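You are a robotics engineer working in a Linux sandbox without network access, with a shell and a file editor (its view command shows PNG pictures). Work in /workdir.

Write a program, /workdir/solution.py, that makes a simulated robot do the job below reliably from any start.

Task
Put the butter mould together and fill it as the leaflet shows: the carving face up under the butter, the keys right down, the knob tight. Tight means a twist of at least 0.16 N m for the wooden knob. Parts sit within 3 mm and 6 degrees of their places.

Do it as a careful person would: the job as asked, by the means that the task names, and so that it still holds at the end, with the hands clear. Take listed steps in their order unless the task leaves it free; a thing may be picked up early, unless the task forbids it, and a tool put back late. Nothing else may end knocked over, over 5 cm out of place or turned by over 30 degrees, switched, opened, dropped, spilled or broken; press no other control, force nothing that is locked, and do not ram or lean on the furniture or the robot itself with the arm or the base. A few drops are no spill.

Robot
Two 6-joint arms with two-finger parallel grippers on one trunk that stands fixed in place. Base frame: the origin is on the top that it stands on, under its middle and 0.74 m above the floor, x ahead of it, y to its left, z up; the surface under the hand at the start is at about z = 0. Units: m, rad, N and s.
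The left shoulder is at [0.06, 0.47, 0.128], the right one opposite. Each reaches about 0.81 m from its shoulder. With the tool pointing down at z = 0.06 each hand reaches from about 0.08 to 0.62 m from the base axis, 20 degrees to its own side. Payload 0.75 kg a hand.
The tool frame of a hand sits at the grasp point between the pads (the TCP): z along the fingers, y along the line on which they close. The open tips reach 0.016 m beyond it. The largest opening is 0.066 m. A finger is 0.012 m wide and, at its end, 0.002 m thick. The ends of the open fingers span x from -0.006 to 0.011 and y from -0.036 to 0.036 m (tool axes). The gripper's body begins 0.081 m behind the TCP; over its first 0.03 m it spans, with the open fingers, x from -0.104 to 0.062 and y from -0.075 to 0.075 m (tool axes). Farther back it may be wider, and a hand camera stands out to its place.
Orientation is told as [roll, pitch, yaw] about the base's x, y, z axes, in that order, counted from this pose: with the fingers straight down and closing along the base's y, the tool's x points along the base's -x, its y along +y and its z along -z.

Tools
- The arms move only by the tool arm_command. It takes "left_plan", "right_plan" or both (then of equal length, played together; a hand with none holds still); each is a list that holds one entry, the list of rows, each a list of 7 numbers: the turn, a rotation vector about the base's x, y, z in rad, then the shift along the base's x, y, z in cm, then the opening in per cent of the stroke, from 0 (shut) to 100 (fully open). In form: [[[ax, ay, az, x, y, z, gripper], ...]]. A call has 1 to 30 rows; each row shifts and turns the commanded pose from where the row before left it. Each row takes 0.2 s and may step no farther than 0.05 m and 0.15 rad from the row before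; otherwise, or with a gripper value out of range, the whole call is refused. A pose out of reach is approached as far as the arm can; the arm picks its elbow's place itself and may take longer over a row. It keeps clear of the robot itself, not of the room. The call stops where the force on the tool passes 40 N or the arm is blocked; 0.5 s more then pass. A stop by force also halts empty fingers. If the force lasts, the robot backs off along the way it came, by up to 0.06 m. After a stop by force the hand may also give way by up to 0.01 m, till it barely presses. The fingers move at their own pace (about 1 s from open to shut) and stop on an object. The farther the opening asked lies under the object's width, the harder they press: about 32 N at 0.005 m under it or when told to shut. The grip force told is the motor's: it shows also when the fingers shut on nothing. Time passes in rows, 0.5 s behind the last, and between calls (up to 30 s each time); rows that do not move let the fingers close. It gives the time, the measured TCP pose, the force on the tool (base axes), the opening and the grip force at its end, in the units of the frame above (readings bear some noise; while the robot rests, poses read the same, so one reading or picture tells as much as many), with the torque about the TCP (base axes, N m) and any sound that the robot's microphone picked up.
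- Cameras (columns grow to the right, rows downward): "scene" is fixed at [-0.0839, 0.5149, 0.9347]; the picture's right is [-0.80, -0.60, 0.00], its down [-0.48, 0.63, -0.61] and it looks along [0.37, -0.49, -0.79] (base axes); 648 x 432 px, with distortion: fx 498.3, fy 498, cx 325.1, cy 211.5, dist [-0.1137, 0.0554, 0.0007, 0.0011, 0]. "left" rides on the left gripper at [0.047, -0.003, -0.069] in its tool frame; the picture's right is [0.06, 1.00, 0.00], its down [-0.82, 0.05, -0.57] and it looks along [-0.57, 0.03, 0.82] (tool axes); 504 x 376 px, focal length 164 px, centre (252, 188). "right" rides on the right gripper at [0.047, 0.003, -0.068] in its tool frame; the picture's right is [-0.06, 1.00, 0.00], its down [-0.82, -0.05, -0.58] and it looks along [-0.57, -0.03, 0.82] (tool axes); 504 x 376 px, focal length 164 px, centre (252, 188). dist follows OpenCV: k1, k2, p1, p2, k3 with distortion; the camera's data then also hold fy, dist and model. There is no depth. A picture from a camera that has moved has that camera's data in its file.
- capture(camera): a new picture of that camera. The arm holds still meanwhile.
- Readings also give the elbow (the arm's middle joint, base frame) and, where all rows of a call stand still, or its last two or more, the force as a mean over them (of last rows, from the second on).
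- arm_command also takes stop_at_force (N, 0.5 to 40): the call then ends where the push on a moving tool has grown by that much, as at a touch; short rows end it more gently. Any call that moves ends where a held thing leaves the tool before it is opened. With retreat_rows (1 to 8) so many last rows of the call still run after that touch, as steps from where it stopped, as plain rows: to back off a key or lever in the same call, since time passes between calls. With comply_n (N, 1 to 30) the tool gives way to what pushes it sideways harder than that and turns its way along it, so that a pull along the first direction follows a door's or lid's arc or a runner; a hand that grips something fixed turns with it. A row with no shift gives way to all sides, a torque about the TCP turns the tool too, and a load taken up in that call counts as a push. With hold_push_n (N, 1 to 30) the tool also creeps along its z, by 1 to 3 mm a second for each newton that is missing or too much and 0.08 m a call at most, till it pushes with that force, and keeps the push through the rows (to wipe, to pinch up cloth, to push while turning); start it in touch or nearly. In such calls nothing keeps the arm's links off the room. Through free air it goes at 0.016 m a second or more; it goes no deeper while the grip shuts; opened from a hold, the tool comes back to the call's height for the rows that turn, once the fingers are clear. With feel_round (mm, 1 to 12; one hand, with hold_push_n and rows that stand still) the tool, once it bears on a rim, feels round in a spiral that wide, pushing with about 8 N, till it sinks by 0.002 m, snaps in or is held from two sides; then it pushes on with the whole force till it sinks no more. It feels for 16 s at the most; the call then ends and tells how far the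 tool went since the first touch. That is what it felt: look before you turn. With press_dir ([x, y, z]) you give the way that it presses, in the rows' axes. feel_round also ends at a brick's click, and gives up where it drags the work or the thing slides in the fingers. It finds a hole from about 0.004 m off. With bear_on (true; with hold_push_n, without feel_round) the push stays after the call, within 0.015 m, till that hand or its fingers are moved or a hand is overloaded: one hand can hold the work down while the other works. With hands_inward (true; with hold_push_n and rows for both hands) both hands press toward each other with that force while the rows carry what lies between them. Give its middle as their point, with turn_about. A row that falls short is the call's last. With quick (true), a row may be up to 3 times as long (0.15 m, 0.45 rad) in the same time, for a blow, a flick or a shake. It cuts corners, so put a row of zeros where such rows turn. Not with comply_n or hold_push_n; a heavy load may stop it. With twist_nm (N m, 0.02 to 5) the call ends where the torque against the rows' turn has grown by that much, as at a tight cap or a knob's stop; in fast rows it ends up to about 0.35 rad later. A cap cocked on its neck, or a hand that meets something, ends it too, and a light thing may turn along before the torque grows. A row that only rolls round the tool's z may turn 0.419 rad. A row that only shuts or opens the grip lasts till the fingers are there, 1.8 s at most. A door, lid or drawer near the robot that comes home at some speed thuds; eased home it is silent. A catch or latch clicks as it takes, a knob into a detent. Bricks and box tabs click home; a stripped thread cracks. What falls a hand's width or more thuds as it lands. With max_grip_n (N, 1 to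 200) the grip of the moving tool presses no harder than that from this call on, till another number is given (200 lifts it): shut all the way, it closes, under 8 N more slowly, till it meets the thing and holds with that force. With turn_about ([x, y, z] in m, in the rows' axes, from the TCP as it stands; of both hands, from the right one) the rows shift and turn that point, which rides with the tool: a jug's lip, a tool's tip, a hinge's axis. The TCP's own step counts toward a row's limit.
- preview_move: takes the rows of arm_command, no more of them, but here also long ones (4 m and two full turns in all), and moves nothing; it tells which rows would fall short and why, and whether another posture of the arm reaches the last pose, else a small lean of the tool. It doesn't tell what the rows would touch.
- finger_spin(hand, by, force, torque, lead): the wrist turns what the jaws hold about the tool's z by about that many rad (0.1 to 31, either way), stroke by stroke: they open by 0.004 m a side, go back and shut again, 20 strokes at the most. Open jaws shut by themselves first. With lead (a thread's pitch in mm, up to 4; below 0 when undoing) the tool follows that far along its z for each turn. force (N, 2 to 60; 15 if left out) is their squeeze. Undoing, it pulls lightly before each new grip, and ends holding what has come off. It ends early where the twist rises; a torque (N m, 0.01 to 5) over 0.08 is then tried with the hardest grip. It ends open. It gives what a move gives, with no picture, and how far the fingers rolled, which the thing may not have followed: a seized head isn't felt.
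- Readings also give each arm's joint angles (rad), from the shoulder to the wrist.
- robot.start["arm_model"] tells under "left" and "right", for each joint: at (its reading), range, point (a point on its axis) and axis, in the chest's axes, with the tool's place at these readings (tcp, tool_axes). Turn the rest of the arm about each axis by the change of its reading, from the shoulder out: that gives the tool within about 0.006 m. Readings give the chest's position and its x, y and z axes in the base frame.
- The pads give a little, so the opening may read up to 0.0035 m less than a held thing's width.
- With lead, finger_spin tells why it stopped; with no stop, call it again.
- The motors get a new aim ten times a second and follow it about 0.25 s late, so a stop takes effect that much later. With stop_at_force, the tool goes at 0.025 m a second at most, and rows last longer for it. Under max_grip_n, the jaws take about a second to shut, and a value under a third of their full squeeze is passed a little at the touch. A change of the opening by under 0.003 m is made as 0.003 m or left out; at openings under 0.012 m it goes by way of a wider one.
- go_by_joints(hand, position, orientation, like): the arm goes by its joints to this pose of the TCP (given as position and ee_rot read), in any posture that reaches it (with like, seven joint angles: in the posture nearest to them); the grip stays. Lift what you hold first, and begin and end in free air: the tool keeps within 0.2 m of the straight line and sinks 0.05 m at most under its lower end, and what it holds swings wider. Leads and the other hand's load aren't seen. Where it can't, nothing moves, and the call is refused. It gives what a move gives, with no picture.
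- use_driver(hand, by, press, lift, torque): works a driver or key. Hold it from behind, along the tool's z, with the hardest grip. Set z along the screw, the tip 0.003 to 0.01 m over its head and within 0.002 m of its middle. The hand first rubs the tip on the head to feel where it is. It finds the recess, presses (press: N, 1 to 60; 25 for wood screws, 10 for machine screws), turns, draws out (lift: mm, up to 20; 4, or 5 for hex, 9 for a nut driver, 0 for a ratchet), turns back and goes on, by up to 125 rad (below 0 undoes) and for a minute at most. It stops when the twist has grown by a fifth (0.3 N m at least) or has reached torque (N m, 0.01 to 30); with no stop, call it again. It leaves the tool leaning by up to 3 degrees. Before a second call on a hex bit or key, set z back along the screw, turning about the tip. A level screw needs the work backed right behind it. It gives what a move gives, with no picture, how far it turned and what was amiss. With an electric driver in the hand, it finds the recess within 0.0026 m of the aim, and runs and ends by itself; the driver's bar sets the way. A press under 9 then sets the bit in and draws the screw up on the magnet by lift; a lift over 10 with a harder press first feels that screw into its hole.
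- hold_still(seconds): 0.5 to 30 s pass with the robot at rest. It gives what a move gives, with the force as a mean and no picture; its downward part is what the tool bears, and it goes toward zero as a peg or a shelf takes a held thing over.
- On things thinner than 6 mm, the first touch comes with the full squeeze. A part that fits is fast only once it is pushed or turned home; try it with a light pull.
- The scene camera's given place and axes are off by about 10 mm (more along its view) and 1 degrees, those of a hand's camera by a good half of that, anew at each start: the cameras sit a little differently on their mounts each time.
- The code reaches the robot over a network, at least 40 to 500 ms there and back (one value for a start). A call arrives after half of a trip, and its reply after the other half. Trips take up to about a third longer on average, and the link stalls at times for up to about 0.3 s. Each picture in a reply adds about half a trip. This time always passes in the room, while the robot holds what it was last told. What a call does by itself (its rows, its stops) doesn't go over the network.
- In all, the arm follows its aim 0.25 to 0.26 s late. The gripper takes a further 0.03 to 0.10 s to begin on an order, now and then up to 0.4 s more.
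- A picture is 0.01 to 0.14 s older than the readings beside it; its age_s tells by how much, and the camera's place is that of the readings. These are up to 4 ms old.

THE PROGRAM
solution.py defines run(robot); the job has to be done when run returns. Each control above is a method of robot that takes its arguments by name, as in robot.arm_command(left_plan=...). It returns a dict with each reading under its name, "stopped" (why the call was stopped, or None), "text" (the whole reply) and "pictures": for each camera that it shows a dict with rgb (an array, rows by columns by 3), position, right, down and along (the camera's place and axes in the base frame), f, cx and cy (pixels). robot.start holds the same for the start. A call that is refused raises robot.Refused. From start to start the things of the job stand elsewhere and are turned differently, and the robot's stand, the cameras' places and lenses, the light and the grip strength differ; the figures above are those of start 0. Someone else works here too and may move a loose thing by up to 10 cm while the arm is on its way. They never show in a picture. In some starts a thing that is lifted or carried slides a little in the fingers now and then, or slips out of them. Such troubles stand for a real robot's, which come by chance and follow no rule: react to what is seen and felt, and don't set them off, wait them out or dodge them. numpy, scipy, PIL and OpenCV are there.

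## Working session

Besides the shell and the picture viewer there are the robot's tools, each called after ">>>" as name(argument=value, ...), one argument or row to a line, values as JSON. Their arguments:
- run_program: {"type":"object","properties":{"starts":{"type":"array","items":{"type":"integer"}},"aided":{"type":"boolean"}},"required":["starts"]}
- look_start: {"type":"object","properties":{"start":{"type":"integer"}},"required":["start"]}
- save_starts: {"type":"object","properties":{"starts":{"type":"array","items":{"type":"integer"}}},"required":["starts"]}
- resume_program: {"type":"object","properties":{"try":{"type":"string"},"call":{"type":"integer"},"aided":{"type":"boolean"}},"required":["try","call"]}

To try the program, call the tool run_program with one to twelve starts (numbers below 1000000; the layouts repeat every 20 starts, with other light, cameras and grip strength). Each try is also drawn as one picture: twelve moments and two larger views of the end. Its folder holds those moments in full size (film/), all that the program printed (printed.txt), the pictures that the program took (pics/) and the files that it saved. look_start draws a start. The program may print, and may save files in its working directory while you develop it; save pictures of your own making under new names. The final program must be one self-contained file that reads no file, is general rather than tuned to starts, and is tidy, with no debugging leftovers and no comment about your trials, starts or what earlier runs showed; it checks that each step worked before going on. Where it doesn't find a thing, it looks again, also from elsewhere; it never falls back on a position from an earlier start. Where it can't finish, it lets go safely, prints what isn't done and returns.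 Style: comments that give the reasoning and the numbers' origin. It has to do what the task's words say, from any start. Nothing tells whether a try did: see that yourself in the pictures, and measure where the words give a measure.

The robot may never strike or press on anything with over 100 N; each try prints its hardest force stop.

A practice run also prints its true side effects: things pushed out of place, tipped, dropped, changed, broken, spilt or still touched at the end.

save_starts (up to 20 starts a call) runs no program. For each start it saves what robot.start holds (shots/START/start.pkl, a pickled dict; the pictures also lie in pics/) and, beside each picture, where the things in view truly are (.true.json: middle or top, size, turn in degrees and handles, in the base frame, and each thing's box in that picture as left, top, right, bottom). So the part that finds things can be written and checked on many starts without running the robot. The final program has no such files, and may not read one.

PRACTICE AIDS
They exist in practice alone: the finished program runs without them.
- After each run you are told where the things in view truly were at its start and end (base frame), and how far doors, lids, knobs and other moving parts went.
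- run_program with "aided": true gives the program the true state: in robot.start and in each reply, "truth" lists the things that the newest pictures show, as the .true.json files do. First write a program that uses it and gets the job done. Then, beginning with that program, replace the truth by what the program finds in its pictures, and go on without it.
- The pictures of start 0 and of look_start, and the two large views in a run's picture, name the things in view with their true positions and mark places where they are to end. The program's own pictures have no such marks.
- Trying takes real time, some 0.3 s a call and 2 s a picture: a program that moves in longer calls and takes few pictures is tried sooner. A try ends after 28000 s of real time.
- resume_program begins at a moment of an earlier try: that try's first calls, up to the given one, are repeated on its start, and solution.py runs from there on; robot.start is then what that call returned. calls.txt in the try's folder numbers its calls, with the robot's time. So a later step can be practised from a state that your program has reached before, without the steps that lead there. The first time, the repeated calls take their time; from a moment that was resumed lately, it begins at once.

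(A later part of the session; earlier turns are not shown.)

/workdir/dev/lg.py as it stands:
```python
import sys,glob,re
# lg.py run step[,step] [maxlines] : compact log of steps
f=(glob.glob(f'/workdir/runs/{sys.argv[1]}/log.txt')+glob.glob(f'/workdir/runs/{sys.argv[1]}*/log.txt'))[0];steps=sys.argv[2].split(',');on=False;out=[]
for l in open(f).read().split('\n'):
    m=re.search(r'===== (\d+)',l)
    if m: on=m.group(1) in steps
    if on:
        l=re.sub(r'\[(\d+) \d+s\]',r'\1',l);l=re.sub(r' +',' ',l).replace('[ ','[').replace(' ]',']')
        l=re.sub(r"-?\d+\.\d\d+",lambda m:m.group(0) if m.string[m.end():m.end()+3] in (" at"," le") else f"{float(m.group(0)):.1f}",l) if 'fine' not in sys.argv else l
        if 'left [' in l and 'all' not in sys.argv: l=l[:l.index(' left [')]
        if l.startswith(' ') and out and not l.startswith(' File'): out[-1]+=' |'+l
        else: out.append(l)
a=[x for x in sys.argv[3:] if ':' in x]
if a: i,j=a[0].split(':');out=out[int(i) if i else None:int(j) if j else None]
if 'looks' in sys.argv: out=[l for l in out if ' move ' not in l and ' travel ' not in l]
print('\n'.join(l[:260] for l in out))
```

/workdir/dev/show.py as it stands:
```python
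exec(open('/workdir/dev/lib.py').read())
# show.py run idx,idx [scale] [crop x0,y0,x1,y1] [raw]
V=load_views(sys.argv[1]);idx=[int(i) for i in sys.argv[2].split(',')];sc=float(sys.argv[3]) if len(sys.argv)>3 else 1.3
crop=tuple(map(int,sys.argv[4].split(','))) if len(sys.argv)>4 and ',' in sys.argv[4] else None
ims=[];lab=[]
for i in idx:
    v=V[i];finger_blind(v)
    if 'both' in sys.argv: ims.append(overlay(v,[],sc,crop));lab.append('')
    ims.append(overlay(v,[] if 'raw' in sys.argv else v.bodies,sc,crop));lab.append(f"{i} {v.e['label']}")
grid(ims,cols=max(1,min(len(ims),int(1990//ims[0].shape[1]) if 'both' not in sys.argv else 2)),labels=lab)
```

>>> run_program(
  starts=[0,2,3,4,5,6,7,8,9,10,11,15],
  aided=true,
)

```text
start 0: the program ran to its end; ended at 176 s after 65 calls; force stops 0; side effects: none; picture: runs/029_start0/film.png
truly, at the start (base frame, m): mould plinth middle [0.335, -0.085, 0.011], turned -90.0 degrees; end board middle [0.302, 0.15, 0.045], turned -90.0 degrees; side board middle [0.262, 0.28, 0.041], turned -90.0 degrees; end board middle [0.157, 0.078, 0.035], turned -81.0 degrees; side board middle [0.347, 0.28, 0.041], turned -90.0 degrees; walnut key middle [0.25, -0.255, 0.046], turned -90.0 degrees; walnut key middle [0.25, -0.315, 0.046], turned -90.0 degrees; walnut key middle [0.25, -0.375, 0.046], turned -90.0 degrees; walnut key middle [0.25, -0.435, 0.046], turned -90.0 degrees; carved block middle [0.497, 0.34, 0.016], turned -54.0 degrees; butter block middle [0.365, -0.295, 0.029], turned -90.0 degrees; presser plate middle [0.462, -0.497, 0.032], turned -163.0 degrees; wooden knob middle [0.472, -0.36, 0.027], turned -90.0 degrees; mould board middle [0.362, 0.21, 0.011], turned -90.0 degrees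; butter board middle [0.362, -0.38, 0.016], turned -90.0 degrees; butter mould leaflet middle [0.638, -0.063, 0.133], turned -90.0 degrees
truly, at the end (base frame, m): mould plinth middle [0.335, -0.085, 0.011], turned -90.0 degrees; end board middle [0.335, -0.144, 0.049], turned -90.0 degrees; side board middle [0.262, 0.28, 0.041], turned -90.0 degrees; end board middle [0.157, 0.078, 0.035], turned -81.0 degrees; side board middle [0.347, 0.28, 0.041], turned -90.0 degrees; walnut key middle [0.25, -0.255, 0.046], turned -90.0 degrees; walnut key middle [0.25, -0.315, 0.046], turned -90.0 degrees; walnut key middle [0.25, -0.375, 0.046], turned -90.0 degrees; walnut key middle [0.25, -0.435, 0.046], turned -90.0 degrees; carved block middle [0.497, 0.34, 0.016], turned -54.0 degrees; butter block middle [0.365, -0.295, 0.029], turned -90.0 degrees; presser plate middle [0.462, -0.497, 0.032], turned -163.0 degrees; wooden knob middle [0.472, -0.36, 0.027], turned -90.0 degrees; butter board middle [0.362, -0.38, 0.016], turned -90.0 degrees; butter mould leaflet middle [0.638, -0.063, 0.133], turned -90.0 degrees; mould board middle [0.362, 0.21, 0.011], turned -90.0 degrees
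0 survey from call 0 to 44 t 107 cpu 30
1 far end board from call 44 to 65 t 176 cpu 2
 (most recent call last):
  File "solution.py", line 1407, in run
    note('=====', i, name); t = time.process_time(); step()
                                                     ~~~~^^
  File "solution.py", line 1316, in <lambda>
    ("near end board", lambda: self.set_end_board(1)),
                               ~~~~~~~~~~~~~~~~~~^^^
  File "solution.py", line 1131, in set_end_board
    self.pick(hand, body, routes)
    ~~~~~~~~~^^^^^^^^^^^^^^^^^^^^
  File "solution.py", line 1059, in pick
    raise Trouble(f"no way to take the {body.name}")
<run_path>.Trouble: no way to take the end board

start 2: the program ran to its end; ended at 432 s after 225 calls; force stops 0; side effects: bm side2 is still touched; picture: runs/029_start2/film.png
truly, at the start (base frame, m): mould plinth middle [0.335, 0.015, 0.011], turned -90.0 degrees; end board middle [0.305, 0.32, 0.045], turned 179.0 degrees; side board middle [0.262, 0.38, 0.041], turned -90.0 degrees; end board middle [0.302, 0.18, 0.045], turned -90.0 degrees; side board middle [0.347, 0.38, 0.041], turned -90.0 degrees; walnut key middle [0.251, -0.155, 0.046], turned -90.0 degrees; walnut key middle [0.25, -0.215, 0.046], turned -90.0 degrees; walnut key middle [0.25, -0.275, 0.046], turned -90.0 degrees; walnut key middle [0.25, -0.335, 0.046], turned -90.0 degrees; carved block middle [0.481, 0.382, 0.016], turned -49.0 degrees; butter block middle [0.365, -0.195, 0.029], turned -90.0 degrees; presser plate middle [0.459, -0.379, 0.032], turned -164.0 degrees; wooden knob middle [0.44, -0.26, 0.027], turned 25.0 degrees; butter board middle [0.362, -0.28, 0.016], turned -90.0 degrees; mould board middle [0.362,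 0.31, 0.011], turned -90.0 degrees; butter mould leaflet middle [0.635, 0.015, 0.133], turned -90.0 degrees
truly, at the end (base frame, m): mould plinth middle [0.335, 0.015, 0.011], turned -90.0 degrees; end board middle [0.335, -0.045, 0.049], turned -90.0 degrees; side board middle [0.37, 0.015, 0.053], turned -90.0 degrees; end board middle [0.335, 0.074, 0.049], turned -90.0 degrees; side board middle [0.268, 0.015, 0.053], turned -93.0 degrees; walnut key middle [0.251, -0.155, 0.046], turned -90.0 degrees; walnut key middle [0.25, -0.215, 0.046], turned -90.0 degrees; walnut key middle [0.25, -0.275, 0.046], turned -90.0 degrees; walnut key middle [0.25, -0.335, 0.046], turned -90.0 degrees; carved block middle [0.336, 0.014, 0.028], turned 90.0 degrees; butter block middle [0.365, -0.195, 0.029], turned -90.0 degrees; presser plate middle [0.459, -0.379, 0.032], turned -164.0 degrees; wooden knob middle [0.44, -0.26, 0.027], turned 25.0 degrees; mould board middle [0.362, 0.31, 0.011], turned -90.0 degrees; butter board middle [0.362, -0.28, 0.016], turned -90.0 degrees; butter mould leaflet middle [0.635, 0.015, 0.133], turned -90.0 degrees
0 survey from call 0 to 44 t 103 cpu 32
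1 far end board from call 44 to 70 t 182 cpu 2
2 near end board from call 70 to 91 t 219 cpu 2
3 carved block from call 91 to 117 t 270 cpu 4
4 front side board from call 117 to 150 t 325 cpu 4
tep()
                                                     ~~~~^^
  File "solution.py", line 1319, in <lambda>
    ("back side board", lambda: self.slide_side_board(-1)),
                                ~~~~~~~~~~~~~~~~~~~~~^^^^
  File "solution.py", line 1187, in slide_side_board
    shift = self.enter(hand, lambda: facing(end, askew), way, point, shift)
  File "solution.py", line 1370, in g
    r = f(s, *a, **k); after(s, r, *a, **k); return r
  File "solution.py", line 1116, in enter
    raise Trouble(f"the {hand.load.name} does not go in")
<run_path>.Trouble: the side board does not go in

start 3: the program ran to its end; ended at 1071 s after 472 calls; force stops 0; side effects: none; picture: runs/029_start3/film.png
truly, at the start (base frame, m): mould plinth middle [0.335, 0.015, 0.011], turned -90.0 degrees; end board middle [0.302, 0.25, 0.045], turned -90.0 degrees; side board middle [0.262, 0.38, 0.041], turned -90.0 degrees; end board middle [0.218, 0.166, 0.045], turned -91.0 degrees; side board middle [0.347, 0.38, 0.041], turned -90.0 degrees; walnut key middle [0.251, -0.155, 0.046], turned -90.0 degrees; walnut key middle [0.25, -0.215, 0.046], turned -90.0 degrees; walnut key middle [0.25, -0.275, 0.046], turned -90.0 degrees; walnut key middle [0.25, -0.335, 0.046], turned -90.0 degrees; carved block middle [0.488, 0.328, 0.016], turned 37.0 degrees; butter block middle [0.463, -0.162, 0.029], turned 114.0 degrees; presser plate middle [0.389, -0.431, 0.032], turned -168.0 degrees; wooden knob middle [0.472, -0.26, 0.027], turned -90.0 degrees; butter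 board middle [0.362, -0.28, 0.016], turned -90.0 degrees; mould board middle [0.362, 0.31, 0.011], turned -90.0 degrees; butter mould leaflet middle [0.635, 0.015, 0.133], turned -90.0 degrees
truly, at the end (base frame, m): mould plinth middle [0.332, 0.019, 0.011], turned -89.0 degrees; end board middle [0.331, 0.078, 0.049], turned -90.0 degrees; side board middle [0.297, 0.018, 0.053], turned -90.0 degrees; end board middle [0.332, -0.041, 0.049], turned -90.0 degrees; side board middle [0.368, 0.018, 0.053], turned 89.0 degrees; walnut key middle [0.448, 0.111, 0.009], turned 90.0 degrees; walnut key middle [0.281, 0.077, 0.066], turned 90.0 degrees; walnut key middle [0.383, -0.041, 0.066], turned -90.0 degrees; walnut key middle [0.281, -0.04, 0.066], turned 90.0 degrees; butter block middle [0.332, 0.017, 0.053], turned 90.0 degrees; presser plate middle [0.333, 0.018, 0.094], turned -93.0 degrees; wooden knob middle [0.333, 0.018, 0.121], turned 162.0 degrees; mould board middle [0.362, 0.31, 0.011], turned -90.0 degrees; butter board middle [0.361, -0.28, 0.016], turned -90.0 degrees
0 survey from call 0 to 44 t 110 cpu 31
1 far end board from call 44 to 71 t 189 cpu 2
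2 near end board from call 71 to 95 t 235 cpu 2
3 carved block from call 95 to 120 t 286 cpu 3
4 front side board from call 120 to 159 t 360 cpu 5
5 back side board from call 159 to 199 t 431 cpu 5
6 park from call 199 to 200 t 437 cpu 0
7 key from call 200 to 225 t 488 cpu 3
8 key from call 225 to 251 t 542 cpu 3
9 key from call 251 to 276 t 590 cpu 3
10 key from call 276 to 302 t 643 cpu 3
11 butter from call 302 to 323 t 687 cpu 3
12 presser from call 323 to 351 t 744 cpu 3
13 knob from call 351 to 470 t 1063 cpu 8
14 park from call 470 to 472 t 1071 cpu 0

start 4: the program ran to its end; ended at 201 s after 76 calls; force stops 0; side effects: none; picture: runs/029_start4/film.png
truly, at the start (base frame, m): mould plinth middle [0.335, 0.015, 0.011], turned -90.0 degrees; end board middle [0.302, 0.25, 0.045], turned -90.0 degrees; side board middle [0.262, 0.38, 0.041], turned -90.0 degrees; end board middle [0.302, 0.345, 0.045], turned -3.0 degrees; side board middle [0.347, 0.38, 0.041], turned -90.0 degrees; walnut key middle [0.251, -0.155, 0.046], turned -90.0 degrees; walnut key middle [0.25, -0.215, 0.046], turned -90.0 degrees; walnut key middle [0.25, -0.275, 0.046], turned -90.0 degrees; walnut key middle [0.25, -0.335, 0.046], turned -90.0 degrees; carved block middle [0.479, 0.311, 0.016], turned -25.0 degrees; butter block middle [0.422, -0.161, 0.029], turned 15.0 degrees; presser plate middle [0.502, -0.324, 0.032], turned -180.0 degrees; wooden knob middle [0.472, -0.26, 0.027], turned -90.0 degrees; butter board middle [0.362, -0.28, 0.016], turned -90.0 degrees; mould board middle [0.362, 0.31, 0.011], turned -90.0 degrees; butter mould leaflet middle [0.635, 0.015, 0.133], turned -90.0 degrees
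truly, at the end (base frame, m): mould plinth middle [0.335, 0.015, 0.011], turned -90.0 degrees; end board middle [0.335, -0.044, 0.049], turned -90.0 degrees; side board middle [0.262, 0.38, 0.041], turned -90.0 degrees; end board middle [0.302, 0.345, 0.045], turned -2.0 degrees; side board middle [0.347, 0.38, 0.041], turned -90.0 degrees; walnut key middle [0.251, -0.155, 0.046], turned -90.0 degrees; walnut key middle [0.25, -0.215, 0.046], turned -90.0 degrees; walnut key middle [0.25, -0.275, 0.046], turned -90.0 degrees; walnut key middle [0.25, -0.335, 0.046], turned -90.0 degrees; carved block middle [0.479, 0.311, 0.016], turned -25.0 degrees; butter block middle [0.422, -0.161, 0.029], turned 15.0 degrees; presser plate middle [0.502, -0.324, 0.032], turned -180.0 degrees; wooden knob middle [0.472, -0.26, 0.027], turned -90.0 degrees; mould board middle [0.362, 0.31, 0.011], turned -90.0 degrees; butter board middle [0.362, -0.28, 0.016], turned -90.0 degrees
0 survey from call 0 to 44 t 111 cpu 30
1 far end board from call 44 to 68 t 184 cpu 2

    r = f(s, *a, **k); after(s, r, *a, **k); return r
  File "solution.py", line 686, in move
    self._follow(path[1:], rest, **options)
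    ~~~~~~~~~~~~^^^^^^^^^^^^^^^^^^^^^^^^^^^
  File "solution.py", line 633, in _follow
    self._send(rows + [np.zeros(6)] * rest, **options)
    ~~~~~~~~~~^^^^^^^^^^^^^^^^^^^^^^^^^^^^^^^^^^^^^^^^
  File "solution.py", line 650, in _send
    raise Trouble(f"the {self.side} arm was stopped: {reply['stopped']}")
<run_path>.Trouble: the left arm was stopped: stopped in row 8 (left hand): the held thing left the tool; the commanded pose is now the measured one

start 5: the program ran to its end; ended at 1325 s after 660 calls; force stops 0; side effects: none; picture: runs/029_start5/film.png
truly, at the start (base frame, m): mould plinth middle [0.335, 0.015, 0.011], turned -90.0 degrees; end board middle [0.301, 0.412, 0.045], turned 2.0 degrees; side board middle [0.262, 0.38, 0.041], turned -90.0 degrees; end board middle [0.302, 0.18, 0.045], turned -90.0 degrees; side board middle [0.347, 0.38, 0.041], turned -90.0 degrees; walnut key middle [0.251, -0.155, 0.046], turned -90.0 degrees; walnut key middle [0.25, -0.215, 0.046], turned -90.0 degrees; walnut key middle [0.25, -0.275, 0.046], turned -90.0 degrees; walnut key middle [0.25, -0.335, 0.046], turned -90.0 degrees; carved block middle [0.482, 0.341, 0.016], turned 61.0 degrees; butter block middle [0.472, -0.088, 0.027], turned 88.0 degrees; presser plate middle [0.385, -0.388, 0.032], turned -15.0 degrees; wooden knob middle [0.472, -0.26, 0.027], turned -90.0 degrees; mould board middle [0.362, 0.31, 0.011], turned -90.0 degrees; butter board middle [0.362, -0.28, 0.016], turned -90.0 degrees; butter mould leaflet middle [0.635, 0.015, 0.133], turned -90.0 degrees
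truly, at the end (base frame, m): mould plinth middle [0.32, 0.02, 0.011], turned -88.0 degrees; end board middle [0.451, 0.084, 0.047], turned -108.0 degrees; side board middle [0.463, 0.017, 0.026], turned -106.0 degrees; end board middle [0.37, -0.023, 0.039], turned 0.0 degrees; side board middle [0.217, 0.036, 0.021], turned -88.0 degrees; walnut key middle [0.135, 0.074, 0.01], turned 93.0 degrees; walnut key middle [0.42, 0.024, 0.008], turned 171.0 degrees; walnut key middle [0.297, -0.082, 0.026], turned 28.0 degrees; carved block middle [0.319, 0.021, 0.028], turned -90.0 degrees; butter block middle [0.375, 0.076, 0.048], turned 71.0 degrees; presser plate middle [0.363, 0.003, 0.085], turned 82.0 degrees; wooden knob middle [0.152, 0.027, 0.017], turned 109.0 degrees; butter mould leaflet middle [0.635, 0.015, 0.133], turned -90.0 degrees; butter board middle [0.362, -0.28, 0.016], turned -90.0 degrees; mould board middle [0.362, 0.31, 0.011], turned -90.0 degrees
0 survey from call 0 to 44 t 98 cpu 29
1 far end board from call 44 to 68 t 164 cpu 2
2 near end board from call 68 to 99 t 211 cpu 2
3 carved block from call 99 to 126 t 266 cpu 4
4 front side board from call 126 to 162 t 324 cpu 5
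5 back side board from call 162 to 201 t 389 cpu 6
6 park from call 201 to 202 t 394 cpu 0
7 key from call 202 to 239 t 458 cpu 4
8 key from call 239 to 265 t 506 cpu 3
9 key from call 265 to 293 t 555 cpu 4
10 key from call 293 to 319 t 601 cpu 3
11 butter from call 319 to 340 t 637 cpu 3
12 presser from call 340 to 368 t 682 cpu 2
Traceback (most recent call last):
  File "solution.py", line 1407, in run
    note('=====', i, name); t = time.process_time(); step()
                                                     ~~~~^^
  File "solution.py", line 1292, in screw_knob
    raise Trouble("the knob does not get tight")
<run_path>.Trouble: the knob does not get tight

start 6: the program ran to its end; ended at 1161 s after 470 calls; force stops 0; side effects: none; picture: runs/029_start6/film.png
truly, at the start (base frame, m): mould plinth middle [0.335, 0.015, 0.011], turned -90.0 degrees; end board middle [0.302, 0.25, 0.045], turned -90.0 degrees; side board middle [0.262, 0.38, 0.041], turned -90.0 degrees; end board middle [0.302, 0.18, 0.045], turned -90.0 degrees; side board middle [0.347, 0.38, 0.041], turned -90.0 degrees; walnut key middle [0.251, -0.155, 0.046], turned -90.0 degrees; walnut key middle [0.25, -0.215, 0.046], turned -90.0 degrees; walnut key middle [0.25, -0.275, 0.046], turned -90.0 degrees; walnut key middle [0.25, -0.335, 0.046], turned -90.0 degrees; carved block middle [0.506, 0.388, 0.016], turned -148.0 degrees; butter block middle [0.428, -0.164, 0.029], turned -71.0 degrees; presser plate middle [0.502, -0.345, 0.032], turned 24.0 degrees; wooden knob middle [0.472, -0.26, 0.027], turned -90.0 degrees; mould board middle [0.362, 0.31, 0.011], turned -90.0 degrees; butter board middle [0.362, -0.28, 0.016], turned -90.0 degrees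; butter mould leaflet middle [0.635, 0.015, 0.133], turned -90.0 degrees
truly, at the end (base frame, m): mould plinth middle [0.335, 0.015, 0.011], turned -90.0 degrees; end board middle [0.336, -0.044, 0.049], turned -90.0 degrees; side board middle [0.37, 0.015, 0.053], turned -90.0 degrees; end board middle [0.335, 0.074, 0.049], turned -90.0 degrees; side board middle [0.3, 0.015, 0.053], turned -90.0 degrees; walnut key middle [0.386, 0.074, 0.066], turned -90.0 degrees; walnut key middle [0.285, 0.073, 0.066], turned 90.0 degrees; walnut key middle [0.386, -0.045, 0.066], turned -90.0 degrees; walnut key middle [0.285, -0.045, 0.066], turned 90.0 degrees; carved block middle [0.335, 0.014, 0.028], turned -90.0 degrees; presser plate middle [0.337, 0.014, 0.094], turned 90.0 degrees; wooden knob middle [0.226, 0.007, 0.017], turned -153.0 degrees; butter mould leaflet middle [0.635, 0.015, 0.133], turned -90.0 degrees; butter board middle [0.362, -0.28, 0.016], turned -90.0 degrees; mould board middle [0.362, 0.31, 0.011], turned -90.0 degrees
0 survey from call 0 to 44 t 113 cpu 31
1 far end board from call 44 to 65 t 186 cpu 2
2 near end board from call 65 to 95 t 240 cpu 2
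3 carved block from call 95 to 120 t 295 cpu 4
4 front side board from call 120 to 153 t 358 cpu 5
5 back side board from call 153 to 188 t 426 cpu 5
6 park from call 188 to 189 t 432 cpu 0
7 key from call 189 to 214 t 481 cpu 3
8 key from call 214 to 243 t 542 cpu 3
9 key from call 243 to 268 t 591 cpu 3
10 key from call 268 to 294 t 646 cpu 3
11 butter from call 294 to 315 t 692 cpu 3
12 presser from call 315 to 336 t 736 cpu 2
Traceback (most recent call last):
  File "solution.py", line 1407, in run
    note('=====', i, name); t = time.process_time(); step()
                                                     ~~~~^^
  File "solution.py", line 1292, in screw_knob
    raise Trouble("the knob does not get tight")
<run_path>.Trouble: the knob does not get tight

start 7: the program ran to its end; ended at 628 s after 340 calls; force stops 0; side effects: bm knob is still touched; picture: runs/029_start7/film.png
truly, at the start (base frame, m): mould plinth middle [0.335, -0.085, 0.011], turned -90.0 degrees; end board middle [0.302, 0.15, 0.045], turned -90.0 degrees; side board middle [0.262, 0.28, 0.041], turned -90.0 degrees; end board middle [0.302, 0.08, 0.045], turned -90.0 degrees; side board middle [0.347, 0.28, 0.041], turned -90.0 degrees; walnut key middle [0.251, -0.255, 0.046], turned -90.0 degrees; walnut key middle [0.25, -0.315, 0.046], turned -90.0 degrees; walnut key middle [0.25, -0.375, 0.046], turned -90.0 degrees; walnut key middle [0.25, -0.435, 0.046], turned -90.0 degrees; carved block middle [0.45, 0.304, 0.016], turned 81.0 degrees; butter block middle [0.344, -0.247, 0.029], turned -18.0 degrees; presser plate middle [0.374, -0.519, 0.032], turned -103.0 degrees; wooden knob middle [0.396, -0.359, 0.027], turned 143.0 degrees; butter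 board middle [0.362, -0.38, 0.016], turned -90.0 degrees; mould board middle [0.362, 0.21, 0.011], turned -90.0 degrees; butter mould leaflet middle [0.635, -0.085, 0.133], turned -90.0 degrees
truly, at the end (base frame, m): mould plinth middle [0.335, -0.085, 0.011], turned -90.0 degrees; end board middle [0.335, -0.144, 0.049], turned -90.0 degrees; side board middle [0.369, -0.085, 0.053], turned -90.0 degrees; end board middle [0.335, -0.026, 0.049], turned -90.0 degrees; side board middle [0.301, -0.085, 0.053], turned -90.0 degrees; walnut key middle [0.385, -0.026, 0.066], turned -90.0 degrees; walnut key middle [0.284, -0.026, 0.066], turned 90.0 degrees; walnut key middle [0.385, -0.144, 0.066], turned -90.0 degrees; walnut key middle [0.284, -0.144, 0.066], turned 90.0 degrees; carved block middle [0.474, 0.22, 0.016], turned 82.0 degrees; butter block middle [0.334, -0.085, 0.041], turned -90.0 degrees; presser plate middle [0.335, -0.084, 0.082], turned -90.0 degrees; wooden knob middle [0.332, -0.084, 0.124], turned 152.0 degrees; butter mould leaflet middle [0.635, -0.085, 0.133], turned -90.0 degrees; butter board middle [0.362, -0.38, 0.016], turned -90.0 degrees; mould board middle [0.362, 0.21, 0.011], turned -90.0 degrees
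0 survey from call 0 to 44 t 100 cpu 29
1 far end board from call 44 to 65 t 163 cpu 2
2 near end board from call 65 to 86 t 198 cpu 2
3 carved block from call 86 to 111 t 242 cpu 3
4 front side board from call 111 to 144 t 293 cpu 4
5 back side board from call 144 to 176 t 345 cpu 4
6 park from call 176 to 177 t 351 cpu 0
7 key from call 177 to 202 t 391 cpu 3
8 key from call 202 to 231 t 441 cpu 3
9 key from call 231 to 256 t 481 cpu 3
10 key from call 256 to 282 t 529 cpu 3
11 butter from call 282 to 303 t 564 cpu 2
12 presser from call 303 to 324 t 602 cpu 2
(0, turned, 5)[1:]], pace=0.014)
    ~~~~~~~~~^^^^^^^^^^^^^^^^^^^^^^^^^^^^^^^^^^^^^^^^^^^^^^^^^^^^^^^^^^^^^^^^^^^^^^^^^^^^^^^^^^^^
  File "solution.py", line 1370, in g
    r = f(s, *a, **k); after(s, r, *a, **k); return r
  File "solution.py", line 684, in move
    path.append(self._reach(nudged(here, step * (i + 1) / count), path[-1]))
                ~~~~~~~~~~~^^^^^^^^^^^^^^^^^^^^^^^^^^^^^^^^^^^^^^^^^^^^^^^^
  File "solution.py", line 655, in _reach
    raise Trouble(f"the {self.side} arm cannot reach {T[:3, 3].round(2)}")
<run_path>.Trouble: the right arm cannot reach [ 0.34 -0.1   0.15]

start 8: the program ran to its end; ended at 1156 s after 493 calls; force stops 0; side effects: none; picture: runs/029_start8/film.png
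truly, at the start (base frame, m): mould plinth middle [0.335, 0.015, 0.011], turned -90.0 degrees; end board middle [0.302, 0.25, 0.045], turned -90.0 degrees; side board middle [0.262, 0.38, 0.041], turned -90.0 degrees; end board middle [0.293, 0.161, 0.045], turned -104.0 degrees; side board middle [0.347, 0.38, 0.041], turned -90.0 degrees; walnut key middle [0.251, -0.155, 0.046], turned -90.0 degrees; walnut key middle [0.25, -0.215, 0.046], turned -90.0 degrees; walnut key middle [0.25, -0.275, 0.046], turned -90.0 degrees; walnut key middle [0.25, -0.335, 0.046], turned -90.0 degrees; carved block middle [0.449, 0.244, 0.016], turned -61.0 degrees; butter block middle [0.371, -0.163, 0.029], turned 2.0 degrees; presser plate middle [0.361, -0.32, 0.032], turned 26.0 degrees; wooden knob middle [0.455, -0.267, 0.027], turned -52.0 degrees; mould board middle [0.362, 0.31, 0.011], turned -90.0 degrees; butter board middle [0.362, -0.28, 0.016], turned -90.0 degrees; butter mould leaflet middle [0.635, 0.015, 0.133], turned -90.0 degrees
truly, at the end (base frame, m): mould plinth middle [0.336, 0.014, 0.011], turned -90.0 degrees; end board middle [0.335, -0.046, 0.049], turned -90.0 degrees; side board middle [0.37, 0.013, 0.053], turned 90.0 degrees; end board middle [0.336, 0.073, 0.049], turned -91.0 degrees; side board middle [0.301, 0.014, 0.053], turned -91.0 degrees; walnut key middle [0.286, 0.073, 0.066], turned 89.0 degrees; walnut key middle [0.386, -0.046, 0.066], turned -90.0 degrees; walnut key middle [0.285, -0.045, 0.066], turned 89.0 degrees; presser plate middle [0.336, 0.014, 0.094], turned 89.0 degrees; wooden knob middle [0.336, 0.014, 0.121], turned 131.0 degrees; mould board middle [0.362, 0.31, 0.011], turned -90.0 degrees; butter board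 middle [0.362, -0.28, 0.016], turned -90.0 degrees
0 survey from call 0 to 44 t 116 cpu 30
1 far end board from call 44 to 68 t 192 cpu 2
2 near end board from call 68 to 92 t 240 cpu 2
3 carved block from call 92 to 118 t 298 cpu 4
4 front side board from call 118 to 149 t 365 cpu 5
5 back side board from call 149 to 208 t 471 cpu 7
6 park from call 208 to 209 t 478 cpu 0
7 key from call 209 to 234 t 529 cpu 3
8 key from call 234 to 269 t 601 cpu 4
9 key from call 269 to 294 t 654 cpu 3
10 key from call 294 to 320 t 712 cpu 3
11 butter from call 320 to 341 t 758 cpu 3
12 presser from call 341 to 362 t 803 cpu 2
13 knob from call 362 to 491 t 1147 cpu 8
14 park from call 491 to 493 t 1156 cpu 0

start 9: the program ran to its end; ended at 795 s after 386 calls; force stops 0; side effects: bm knob is still touched; picture: runs/029_start9/film.png
truly, at the start (base frame, m): mould plinth middle [0.335, -0.085, 0.011], turned -90.0 degrees; end board middle [0.302, 0.15, 0.045], turned -90.0 degrees; side board middle [0.262, 0.28, 0.041], turned -90.0 degrees; end board middle [0.22, 0.358, 0.045], turned 173.0 degrees; side board middle [0.347, 0.28, 0.041], turned -90.0 degrees; walnut key middle [0.251, -0.255, 0.046], turned -90.0 degrees; walnut key middle [0.25, -0.315, 0.046], turned -90.0 degrees; walnut key middle [0.25, -0.375, 0.046], turned -90.0 degrees; walnut key middle [0.25, -0.435, 0.046], turned -90.0 degrees; carved block middle [0.455, 0.205, 0.016], turned -96.0 degrees; butter block middle [0.464, -0.269, 0.029], turned 92.0 degrees; presser plate middle [0.328, -0.543, 0.032], turned -115.0 degrees; wooden knob middle [0.386, -0.362, 0.027], turned 60.0 degrees; butter board middle [0.362, -0.38, 0.016], turned -90.0 degrees; mould board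 middle [0.362, 0.21, 0.011], turned -90.0 degrees; butter mould leaflet middle [0.635, -0.085, 0.133], turned -90.0 degrees
truly, at the end (base frame, m): mould plinth middle [0.335, -0.085, 0.011], turned -90.0 degrees; end board middle [0.335, -0.026, 0.049], turned -90.0 degrees; side board middle [0.369, -0.085, 0.053], turned -90.0 degrees; end board middle [0.335, -0.144, 0.049], turned 90.0 degrees; side board middle [0.3, -0.085, 0.053], turned -90.0 degrees; walnut key middle [0.385, -0.027, 0.066], turned -90.0 degrees; walnut key middle [0.284, -0.026, 0.066], turned 90.0 degrees; walnut key middle [0.385, -0.145, 0.066], turned -91.0 degrees; walnut key middle [0.284, -0.144, 0.066], turned 90.0 degrees; carved block middle [0.335, -0.085, 0.028], turned -90.0 degrees; butter block middle [0.334, -0.084, 0.053], turned 90.0 degrees; presser plate middle [0.333, -0.086, 0.094], turned -90.0 degrees; wooden knob middle [0.332, -0.086, 0.128], turned 60.0 degrees; butter mould leaflet middle [0.635, -0.085, 0.133], turned -90.0 degrees; butter board middle [0.362, -0.38, 0.016], turned -90.0 degrees; mould board middle [0.362, 0.21, 0.011], turned -90.0 degrees
0 survey from call 0 to 44 t 112 cpu 30
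1 far end board from call 44 to 69 t 188 cpu 2
2 near end board from call 69 to 93 t 234 cpu 2
3 carved block from call 93 to 118 t 284 cpu 3
4 front side board from call 118 to 149 t 342 cpu 5
5 back side board from call 149 to 190 t 415 cpu 5
6 park from call 190 to 191 t 421 cpu 0
7 key from call 191 to 219 t 472 cpu 3
8 key from call 219 to 257 t 544 cpu 4
9 key from call 257 to 282 t 593 cpu 3
10 key from call 282 to 317 t 660 cpu 3
11 butter from call 317 to 338 t 704 cpu 3
12 presser from call 338 to 364 t 756 cpu 3
(0, turned, 5)[1:]], pace=0.014)
    ~~~~~~~~~^^^^^^^^^^^^^^^^^^^^^^^^^^^^^^^^^^^^^^^^^^^^^^^^^^^^^^^^^^^^^^^^^^^^^^^^^^^^^^^^^^^^
  File "solution.py", line 1370, in g
    r = f(s, *a, **k); after(s, r, *a, **k); return r
  File "solution.py", line 684, in move
    path.append(self._reach(nudged(here, step * (i + 1) / count), path[-1]))
                ~~~~~~~~~~~^^^^^^^^^^^^^^^^^^^^^^^^^^^^^^^^^^^^^^^^^^^^^^^^
  File "solution.py", line 655, in _reach
    raise Trouble(f"the {self.side} arm cannot reach {T[:3, 3].round(2)}")
<run_path>.Trouble: the right arm cannot reach [ 0.34 -0.08  0.15]

start 10: the program ran to its end; ended at 1185 s after 514 calls; force stops 0; side effects: none; picture: runs/029_start10/film.png
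truly, at the start (base frame, m): mould plinth middle [0.335, 0.015, 0.011], turned -90.0 degrees; end board middle [0.302, 0.25, 0.045], turned -90.0 degrees; side board middle [0.262, 0.38, 0.041], turned -90.0 degrees; end board middle [0.158, 0.163, 0.035], turned -95.0 degrees; side board middle [0.347, 0.38, 0.041], turned -90.0 degrees; walnut key middle [0.251, -0.155, 0.046], turned -90.0 degrees; walnut key middle [0.25, -0.215, 0.046], turned -90.0 degrees; walnut key middle [0.25, -0.275, 0.046], turned -90.0 degrees; walnut key middle [0.25, -0.335, 0.046], turned -90.0 degrees; carved block middle [0.464, 0.271, 0.016], turned 88.0 degrees; butter block middle [0.383, -0.176, 0.029], turned -4.0 degrees; presser plate middle [0.386, -0.377, 0.032], turned 14.0 degrees; wooden knob middle [0.472, -0.26, 0.027], turned -90.0 degrees; butter board middle [0.362, -0.28, 0.016], turned -90.0 degrees; mould board middle [0.362, 0.31, 0.011], turned -90.0 degrees; butter mould leaflet middle [0.635, 0.015, 0.133], turned -90.0 degrees
truly, at the end (base frame, m): mould plinth middle [0.335, 0.014, 0.011], turned -90.0 degrees; end board middle [0.336, -0.046, 0.049], turned -90.0 degrees; side board middle [0.371, 0.013, 0.053], turned -90.0 degrees; end board middle [0.336, 0.073, 0.049], turned -90.0 degrees; side board middle [0.301, 0.013, 0.053], turned -90.0 degrees; walnut key middle [0.386, 0.073, 0.066], turned -90.0 degrees; walnut key middle [0.285, 0.072, 0.066], turned 90.0 degrees; walnut key middle [0.386, -0.046, 0.066], turned -90.0 degrees; walnut key middle [0.285, -0.046, 0.066], turned 90.0 degrees; butter block middle [0.337, 0.012, 0.053], turned -90.0 degrees; presser plate middle [0.336, 0.012, 0.094], turned 89.0 degrees; wooden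 knob middle [0.336, 0.012, 0.121], turned 169.0 degrees; mould board middle [0.362, 0.31, 0.011], turned -90.0 degrees; butter board middle [0.362, -0.28, 0.016], turned -90.0 degrees
0 survey from call 0 to 44 t 115 cpu 31
1 far end board from call 44 to 68 t 191 cpu 2
2 near end board from call 68 to 92 t 239 cpu 2
3 carved block from call 92 to 118 t 299 cpu 5
4 front side board from call 118 to 151 t 363 cpu 5
5 back side board from call 151 to 183 t 426 cpu 5
6 park from call 183 to 184 t 433 cpu 0
7 key from call 184 to 209 t 483 cpu 3
8 key from call 209 to 238 t 544 cpu 3
9 key from call 238 to 263 t 594 cpu 3
10 key from call 263 to 292 t 655 cpu 3
11 butter from call 292 to 314 t 705 cpu 2
12 presser from call 314 to 335 t 749 cpu 2
13 knob from call 335 to 512 t 1177 cpu 12
14 park from call 512 to 514 t 1185 cpu 0

start 11: the program ran to its end; ended at 1046 s after 457 calls; force stops 0; side effects: none; picture: runs/029_start11/film.png
truly, at the start (base frame, m): mould plinth middle [0.335, 0.065, 0.011], turned -90.0 degrees; end board middle [0.302, 0.3, 0.045], turned -90.0 degrees; side board middle [0.262, 0.43, 0.041], turned -90.0 degrees; end board middle [0.283, 0.239, 0.045], turned -95.0 degrees; side board middle [0.347, 0.43, 0.041], turned -90.0 degrees; walnut key middle [0.251, -0.105, 0.046], turned -90.0 degrees; walnut key middle [0.25, -0.165, 0.046], turned -90.0 degrees; walnut key middle [0.25, -0.225, 0.046], turned -90.0 degrees; walnut key middle [0.25, -0.285, 0.046], turned -90.0 degrees; carved block middle [0.468, 0.296, 0.016], turned 112.0 degrees; butter block middle [0.466, -0.123, 0.029], turned 59.0 degrees; presser plate middle [0.453, -0.348, 0.032], turned 13.0 degrees; wooden knob middle [0.472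, -0.21, 0.027], turned -90.0 degrees; butter board middle [0.362, -0.23, 0.016], turned -90.0 degrees; mould board middle [0.362, 0.36, 0.011], turned -90.0 degrees; butter mould leaflet middle [0.635, 0.065, 0.133], turned -90.0 degrees
truly, at the end (base frame, m): mould plinth middle [0.335, 0.065, 0.011], turned -90.0 degrees; end board middle [0.335, 0.006, 0.049], turned -91.0 degrees; side board middle [0.37, 0.065, 0.053], turned -91.0 degrees; end board middle [0.335, 0.124, 0.049], turned -91.0 degrees; side board middle [0.3, 0.066, 0.053], turned -91.0 degrees; walnut key middle [0.385, 0.006, 0.066], turned -91.0 degrees; walnut key middle [0.284, 0.006, 0.066], turned 89.0 degrees; walnut key middle [0.386, 0.124, 0.066], turned -91.0 degrees; walnut key middle [0.285, 0.125, 0.066], turned 89.0 degrees; butter block middle [0.337, 0.064, 0.053], turned 89.0 degrees; presser plate middle [0.334, 0.066, 0.094], turned 89.0 degrees; wooden knob middle [0.334, 0.066, 0.121], turned -123.0 degrees; mould board middle [0.362, 0.36, 0.011], turned -90.0 degrees; butter board middle [0.361, -0.231, 0.016], turned -90.0 degrees
0 survey from call 0 to 44 t 112 cpu 30
1 far end board from call 44 to 65 t 180 cpu 2
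2 near end board from call 65 to 86 t 221 cpu 2
3 carved block from call 86 to 112 t 280 cpu 5
4 front side board from call 112 to 145 t 340 cpu 4
5 back side board from call 145 to 177 t 400 cpu 4
6 park from call 177 to 178 t 406 cpu 0
7 key from call 178 to 203 t 454 cpu 3
8 key from call 203 to 229 t 509 cpu 3
9 key from call 229 to 254 t 556 cpu 3
10 key from call 254 to 280 t 610 cpu 3
11 butter from call 280 to 301 t 652 cpu 2
12 presser from call 301 to 325 t 699 cpu 2
13 knob from call 325 to 455 t 1037 cpu 8
14 park from call 455 to 457 t 1046 cpu 0

start 15: the program ran to its end; ended at 1001 s after 452 calls; force stops 0; side effects: none; picture: runs/029_start15/film.png
truly, at the start (base frame, m): mould plinth middle [0.335, 0.065, 0.011], turned -90.0 degrees; end board middle [0.302, 0.3, 0.045], turned -90.0 degrees; side board middle [0.262, 0.43, 0.041], turned -90.0 degrees; end board middle [0.302, 0.23, 0.045], turned -90.0 degrees; side board middle [0.347, 0.43, 0.041], turned -90.0 degrees; walnut key middle [0.251, -0.105, 0.046], turned -90.0 degrees; walnut key middle [0.25, -0.165, 0.046], turned -90.0 degrees; walnut key middle [0.25, -0.225, 0.046], turned -90.0 degrees; walnut key middle [0.25, -0.285, 0.046], turned -90.0 degrees; carved block middle [0.499, 0.428, 0.016], turned -57.0 degrees; butter block middle [0.393, -0.087, 0.029], turned 180.0 degrees; presser plate middle [0.328, -0.394, 0.032], turned -164.0 degrees; wooden knob middle [0.442, -0.22, 0.027], turned -108.0 degrees; butter board middle [0.362, -0.23, 0.016], turned -90.0 degrees; mould board middle [0.362, 0.36, 0.011], turned -90.0 degrees; butter mould leaflet middle [0.638, 0.076, 0.133], turned -90.0 degrees
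truly, at the end (base frame, m): mould plinth middle [0.335, 0.065, 0.011], turned -90.0 degrees; end board middle [0.335, 0.006, 0.049], turned -90.0 degrees; side board middle [0.369, 0.064, 0.053], turned -91.0 degrees; end board middle [0.335, 0.124, 0.049], turned -91.0 degrees; side board middle [0.3, 0.065, 0.053], turned -90.0 degrees; walnut key middle [0.285, 0.124, 0.066], turned 89.0 degrees; walnut key middle [0.385, 0.005, 0.066], turned -90.0 degrees; walnut key middle [0.386, 0.124, 0.066], turned -91.0 degrees; walnut key middle [0.284, 0.006, 0.066], turned 89.0 degrees; butter block middle [0.335, 0.063, 0.053], turned 90.0 degrees; presser plate middle [0.334, 0.064, 0.094], turned -92.0 degrees; wooden knob middle [0.334, 0.064, 0.121], turned 68.0 degrees; mould board middle [0.362, 0.36, 0.011], turned -90.0 degrees; butter board middle [0.362, -0.23, 0.016], turned -90.0 degrees
0 survey from call 0 to 44 t 110 cpu 31
1 far end board from call 44 to 65 t 178 cpu 2
2 near end board from call 65 to 86 t 219 cpu 2
3 carved block from call 86 to 111 t 269 cpu 4
4 front side board from call 111 to 147 t 331 cpu 5
5 back side board from call 147 to 177 t 388 cpu 4
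6 park from call 177 to 178 t 394 cpu 0
7 key from call 178 to 206 t 446 cpu 4
8 key from call 206 to 232 t 500 cpu 3
9 key from call 232 to 257 t 546 cpu 3
10 key from call 257 to 295 t 614 cpu 4
11 butter from call 295 to 317 t 662 cpu 2
12 presser from call 317 to 339 t 705 cpu 2
13 knob from call 339 to 450 t 993 cpu 7
14 park from call 450 to 452 t 1000 cpu 0
```

```bash
cd /workdir && python3 dev/lg.py 029_start4 2 0:16 | cut -c1-190; echo; python3 dev/lg.py 029_start7 3 0:14 | cut -c1-170; grep -n "true.*carved" runs/029_start7/log.txt | cut -c1-150; echo; python3 dev/lg.py 029_start3 7 looks | cut -c1-150
```

```text
68 ===== 2 near end board
68 plan left end board 0.1 3.1 z [0. -0.2 -1.0] x [-0. 1.0 -0.2]
68 plan left end board 0.1 3.1 z [0. -0.2 -1.0] x [-0. 1.0 -0.2]
70 travel l off [-0.1 0.0 0.4] [-0.0 -0.2 -0.1] q2 2.3 F [-1.1, 0.6, 2.4] tw -0.0 w 65.1
71 look#28 0.81 | end board 0.86 at [-32.6 330.8 -12.1] [-0.2 -0.3 87.1]
72 move l off [0.5 -0.2 0.0] [-0. -0.1 0.1] q2 2.3 F [-0.5, -0.3, 3.2] tw 0.0 w 65.1
73 look#29 0.81 | end board 0.84 at [-32.5 330.8 -12.4] [-0.2 -0.1 87.1]
74 move l off [0.2 -0.9 0.1] [-0.1 -0.0 0.2] q2 2.4 F [-0.1, -1.3, 3.6] tw -0.1 w 65.1
75 grip 0 -> 0.1 33.2
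76 STOPPED arm_command stopped in row 8 (left hand): the held thing left the tool; the commanded pose is now the measured one
76 Traceback (most recent call last):
 File "solution.py", line 1407, in run | note('=====', i, name); t = time.process_time(); step() | ~~~~^^
 File "solution.py", line 1316, in <lambda> | ("near end board", lambda: self.set_end_board(1)), | ~~~~~~~~~~~~~~~~~~^^^
 File "solution.py", line 1131, in set_end_board | self.pick(hand, body, routes) | ~~~~~~~~~^^^^^^^^^^^^^^^^^^^^
 File "solution.py", line 1072, in pick | hand.move(shifted(hand.T, 0.0 * Z), pace=0.0) | ~~~~~~~~~^^^^^^^^^^^^^^^^^^^^^^^^^^^^^^^^^^^^^^^^
 File "solution.py", line 1370, in g | r = f(s, *a, **k); after(s, r, *a, **k); return r

86 ===== 3 carved block
86 plan left carved block 4.0 0.0 z [0. -0.3 -1.0] x [-0. -1.0 0.3]
88 travel l off [-0.1 -0.2 0.1] [-0.0 -0.2 0.3] q2 1.8 F [-0.2, -0.3, 3.9] tw -0.0 w 65.1
89 true carved [0.5, 0.2, 0.0] 82.0 0;
89 look#35 0.82 | carved block 0.14 at [115.1 390.3 -12.1] [-0.0 -1.4 -8.]
90 move l off [1.2 -0.6 0.1] [-0.1 -0.2 -0.0] q2 1.8 F [1.3, -0.3, 2.8] tw 0.1 w 65.1
91 look#36 0.83 | carved block 0.10 at [114.6 390.4 -12.2] [-0.0 -1.4 -7.5]
92 move l off [0.8 -0.4 0.7] [0.0 -0.1 0.1] q2 1.8 F [1.9, -0.2, 3.5] tw -0.0 w 65.1
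93 grip 0 -> 0.0 22.5
94 move l off [0.2 0.4 -2.8] [0.2 0.3 -0.2] q2 1.8 F [0.8, -0.1, -5.7] tw 0.0 w 0.0
95 look#37 0.77 | load 0.19 at [116.6 394.6 7.8] [6.3 -1.8 -6.7] tips [-0.6 -5.0 16.8] [-21.4 0.1 -0.7]
96 travel l off [-1.4 -1.3 3.1] [-0.6 -0.1 0.] q2 1.3 F [-2.5, 5.0, 1.8] tw 0.0 w 0.0
97 look#38 0.78 | load 0.25 at [-0.5 -6.1 114.5] [-23.9 -0.4 -0.1] tips [-0.7 -4.7 17.1] [-20.2 0.1 -0.3] | e 0.65 at [-0.2 -0.1 0.0 0.1 -0.2 -0.0] | e 0.36 at [0. -0.1 -
98 move l off [0.3 -0.3 -0.9] [-0.1 -0.2 0.1] q2 1.3 F [-2.4, 3.9, 0.6] tw -0.0 w 0.0
122:[89 206s]    true carved [0.474, 0.22, 0.016] 82.0 0;

200 ===== 7 key
200 plan right key 2.7 0.0 z [0. 0.5 -0.9] x [-0. -0.9 -0.5]
200 plan right key 2.7 0.0 z [0. 0.5 -0.9] x [-0. -0.9 -0.5]
200 plan right key 2.7 0.0 z [0. 0.5 -0.9] x [-0. -0.9 -0.5]
200 plan right key 2.7 0.0 z [0. 0.5 -0.9] x [-0. -0.9 -0.5]
200 plan right key 2.7 0.0 z [0. 0.5 -0.9] x [-0. -0.9 -0.5]
203 look#79 0.76 | key 0.66 at [-84.4 -169.7 -12.1] [0.1 0.3 0.1]
205 look#80 0.76 | key 0.74 at [-84.5 -169.4 -12.1] [0.0 0.5 0.3]
207 grip 0 -> 0.0 23.2
209 true walnut [0.2, -0.2, 0.1] -90.0 1;
209 look#81 0.71 | load 0.73 at [-85.6 -170. 22.8] [0.3 1.0 0.1] tips [0.2 -0.1 58.6] [29.8 -0.5 0.2]
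211 true walnut [0.4, 0.1, 0.1] -90.0 1;
211 look#82 0.69 | load 0.79 at [53.4 58.1 77.8] [-0.8 -0.1 -0.5] tips [0.2 -0.1 58.7] [29.9 -0.5 0.2] | e 0.00 at [0. 0. 0. -0. 0. 0.] | e 0.26 at [-
213 true walnut [0.4, 0.1, 0.1] -90.0 0;
213 look#83 0.71 | load 0.78 at [54.7 58.7 48.4] [-0.2 -0.5 -0.3] tips [0.2 -0.1 58.7] [29.9 -0.5 0.2] | e 0.00 at [0. 0. 0. -0. 0. 0.] | e 0.30 at [-
215 true walnut [0.4, 0.1, 0.1] -89.0 1;
215 look#84 0.68 | load 0.75 at [48.7 58.7 40.7] [0.1 0.1 0.0] tips [0.2 -0.1 58.7] [29.9 -0.5 0.2] | e 0.00 at [0. 0. 0. -0. 0. 0.] | e 0.58 at [-0.8
215 entered [0. 0. 0.]
217 true side [0.3, 0.0, 0.1] -90.0 2; walnut [0.4, 0.1, 0.1] -90.0 3;
217 look#85 0.68 | load 0.72 at [52.2 59.2 39.4] [-3.4 -0.4 -0.3] tips [0.1 -0.1 58.5] [35.0 -0.8 0.4] | e 0.00 at [0. 0. 0. -0. 0. 0.] | e 0.73 at [-
219 look#86 0.69 | load 0.77 at [51.7 60.5 40.2] [-2.6 -1.3 -0.2] tips [0.0 0.1 58.1] [40.3 -0.7 0.3] | e 0.00 at [0. 0. 0. -0. 0. 0.] | e 0.59 at [0.
221 true walnut [0.4, 0.1, 0.1] -91.0 9;
221 look#87 0.65 | load 0.76 at [52.5 60.3 39.4] [-8.4 -1.0 -1.1] tips [0.0 1.4 55.9] [52.1 -1.2 0.6] | e 0.00 at [0. 0. 0. -0. 0. 0.] | e 0.62 at [-0
222 grip 0.0 -> 0.0 0.0
225 true walnut [0.4, 0.1, 0.0] 90.0 80;
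225 look#88 0.61 | s 0.34 at [0.7 0.3 -0.0 0.7 3.6 -2.3] | s 0.76 at [-0.3 -0.3 -0.0 -0.2 -0.9 0.4] | k 0.16 at [-0.2 0.1 -0.0 -0.2 -0.4 0.1] | e 0.70
```

```bash
cd /workdir && python3 dev/lg.py 029_start3 4 fine | grep -E "true|look#|entered|grip" | tail -14 | cut -c1-150; python3 dev/show.py 029_start3 83,84,85 2.6 130,60,380,260 both
```

```text
145 look#56 0.72 | load 0.80 at [69.75 0.76 -1.08] [0.04 -0.49 4.13] tips [0.26 -27.63 42.76] [-44.75 0.15 1.02] | e 0.84 at [-0.17 0.98 0.02 0.16 -0.
145 entered [-0. -0. -0.]
147 true side [0.393, 0.019, 0.054] 94.0 0;
147 look#57 0.71 | load 0.81 at [60.55 0.67 -0.89] [0.05 0.17 3.44] tips [0.25 -27.63 42.76] [-44.75 0.15 1.02] | e 0.83 at [-0.07 1.46 0.04 0.12 -0.4
147 entered [-0. -0. -0.]
149 true end [0.332, 0.078, 0.049] -89.0 2; side [0.384, 0.02, 0.054] 90.0 0; carved [0.332, 0.018, 0.028] 91.0 0;
149 look#58 0.72 | load 0.85 at [50.91 0.84 -1.29] [-0.14 -0.08 0.05] tips [0.38 -27.49 43.09] [-44.82 0.13 0.76] | e 0.78 at [0.02 1.14 0.11 -1.82 -0
151 true side [0.376, 0.021, 0.054] 90.0 0;
151 look#59 0.70 | load 0.83 at [44.58 2.02 -0.92] [0.03 -0.26 0.26] tips [0.36 -27.5 43.08] [-44.82 0.12 0.76] | e 0.81 at [-0.09 1.79 0.14 -1.59 -0.
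153 true mould [0.331, 0.019, 0.011] -89.0 0; end [0.332, -0.039, 0.049] -89.0 1; side [0.367, 0.021, 0.054] 90.0 1;
153 look#60 0.69 | load 0.84 at [35.75 2.39 -0.68] [0.21 -0.56 0.09] tips [0.36 -27.5 43.09] [-44.82 0.12 0.76] | e 0.81 at [-0.14 2.48 0.09 -1.02 -0.
155 look#61 0.70 | load 0.84 at [33.82 1.3 -0.53] [-0.02 -0.09 0.14] tips [0.35 -27.5 43.09] [-44.82 0.12 0.76] | e 0.82 at [0.01 2.08 0.14 -0.46 -1.1
156 grip 0.0215 -> 0.0215 0.0
159 look#62 0.67 | s 0.78 at [-0.14 0.14 0.01 0.07 -0.26 0.3] | e 0.78 at [-0.22 -0.19 -0.02 -0.54 -0.05 0.32] | e 0.79 at [-0.33 0.37 -0.08 -0.24 -0.
```

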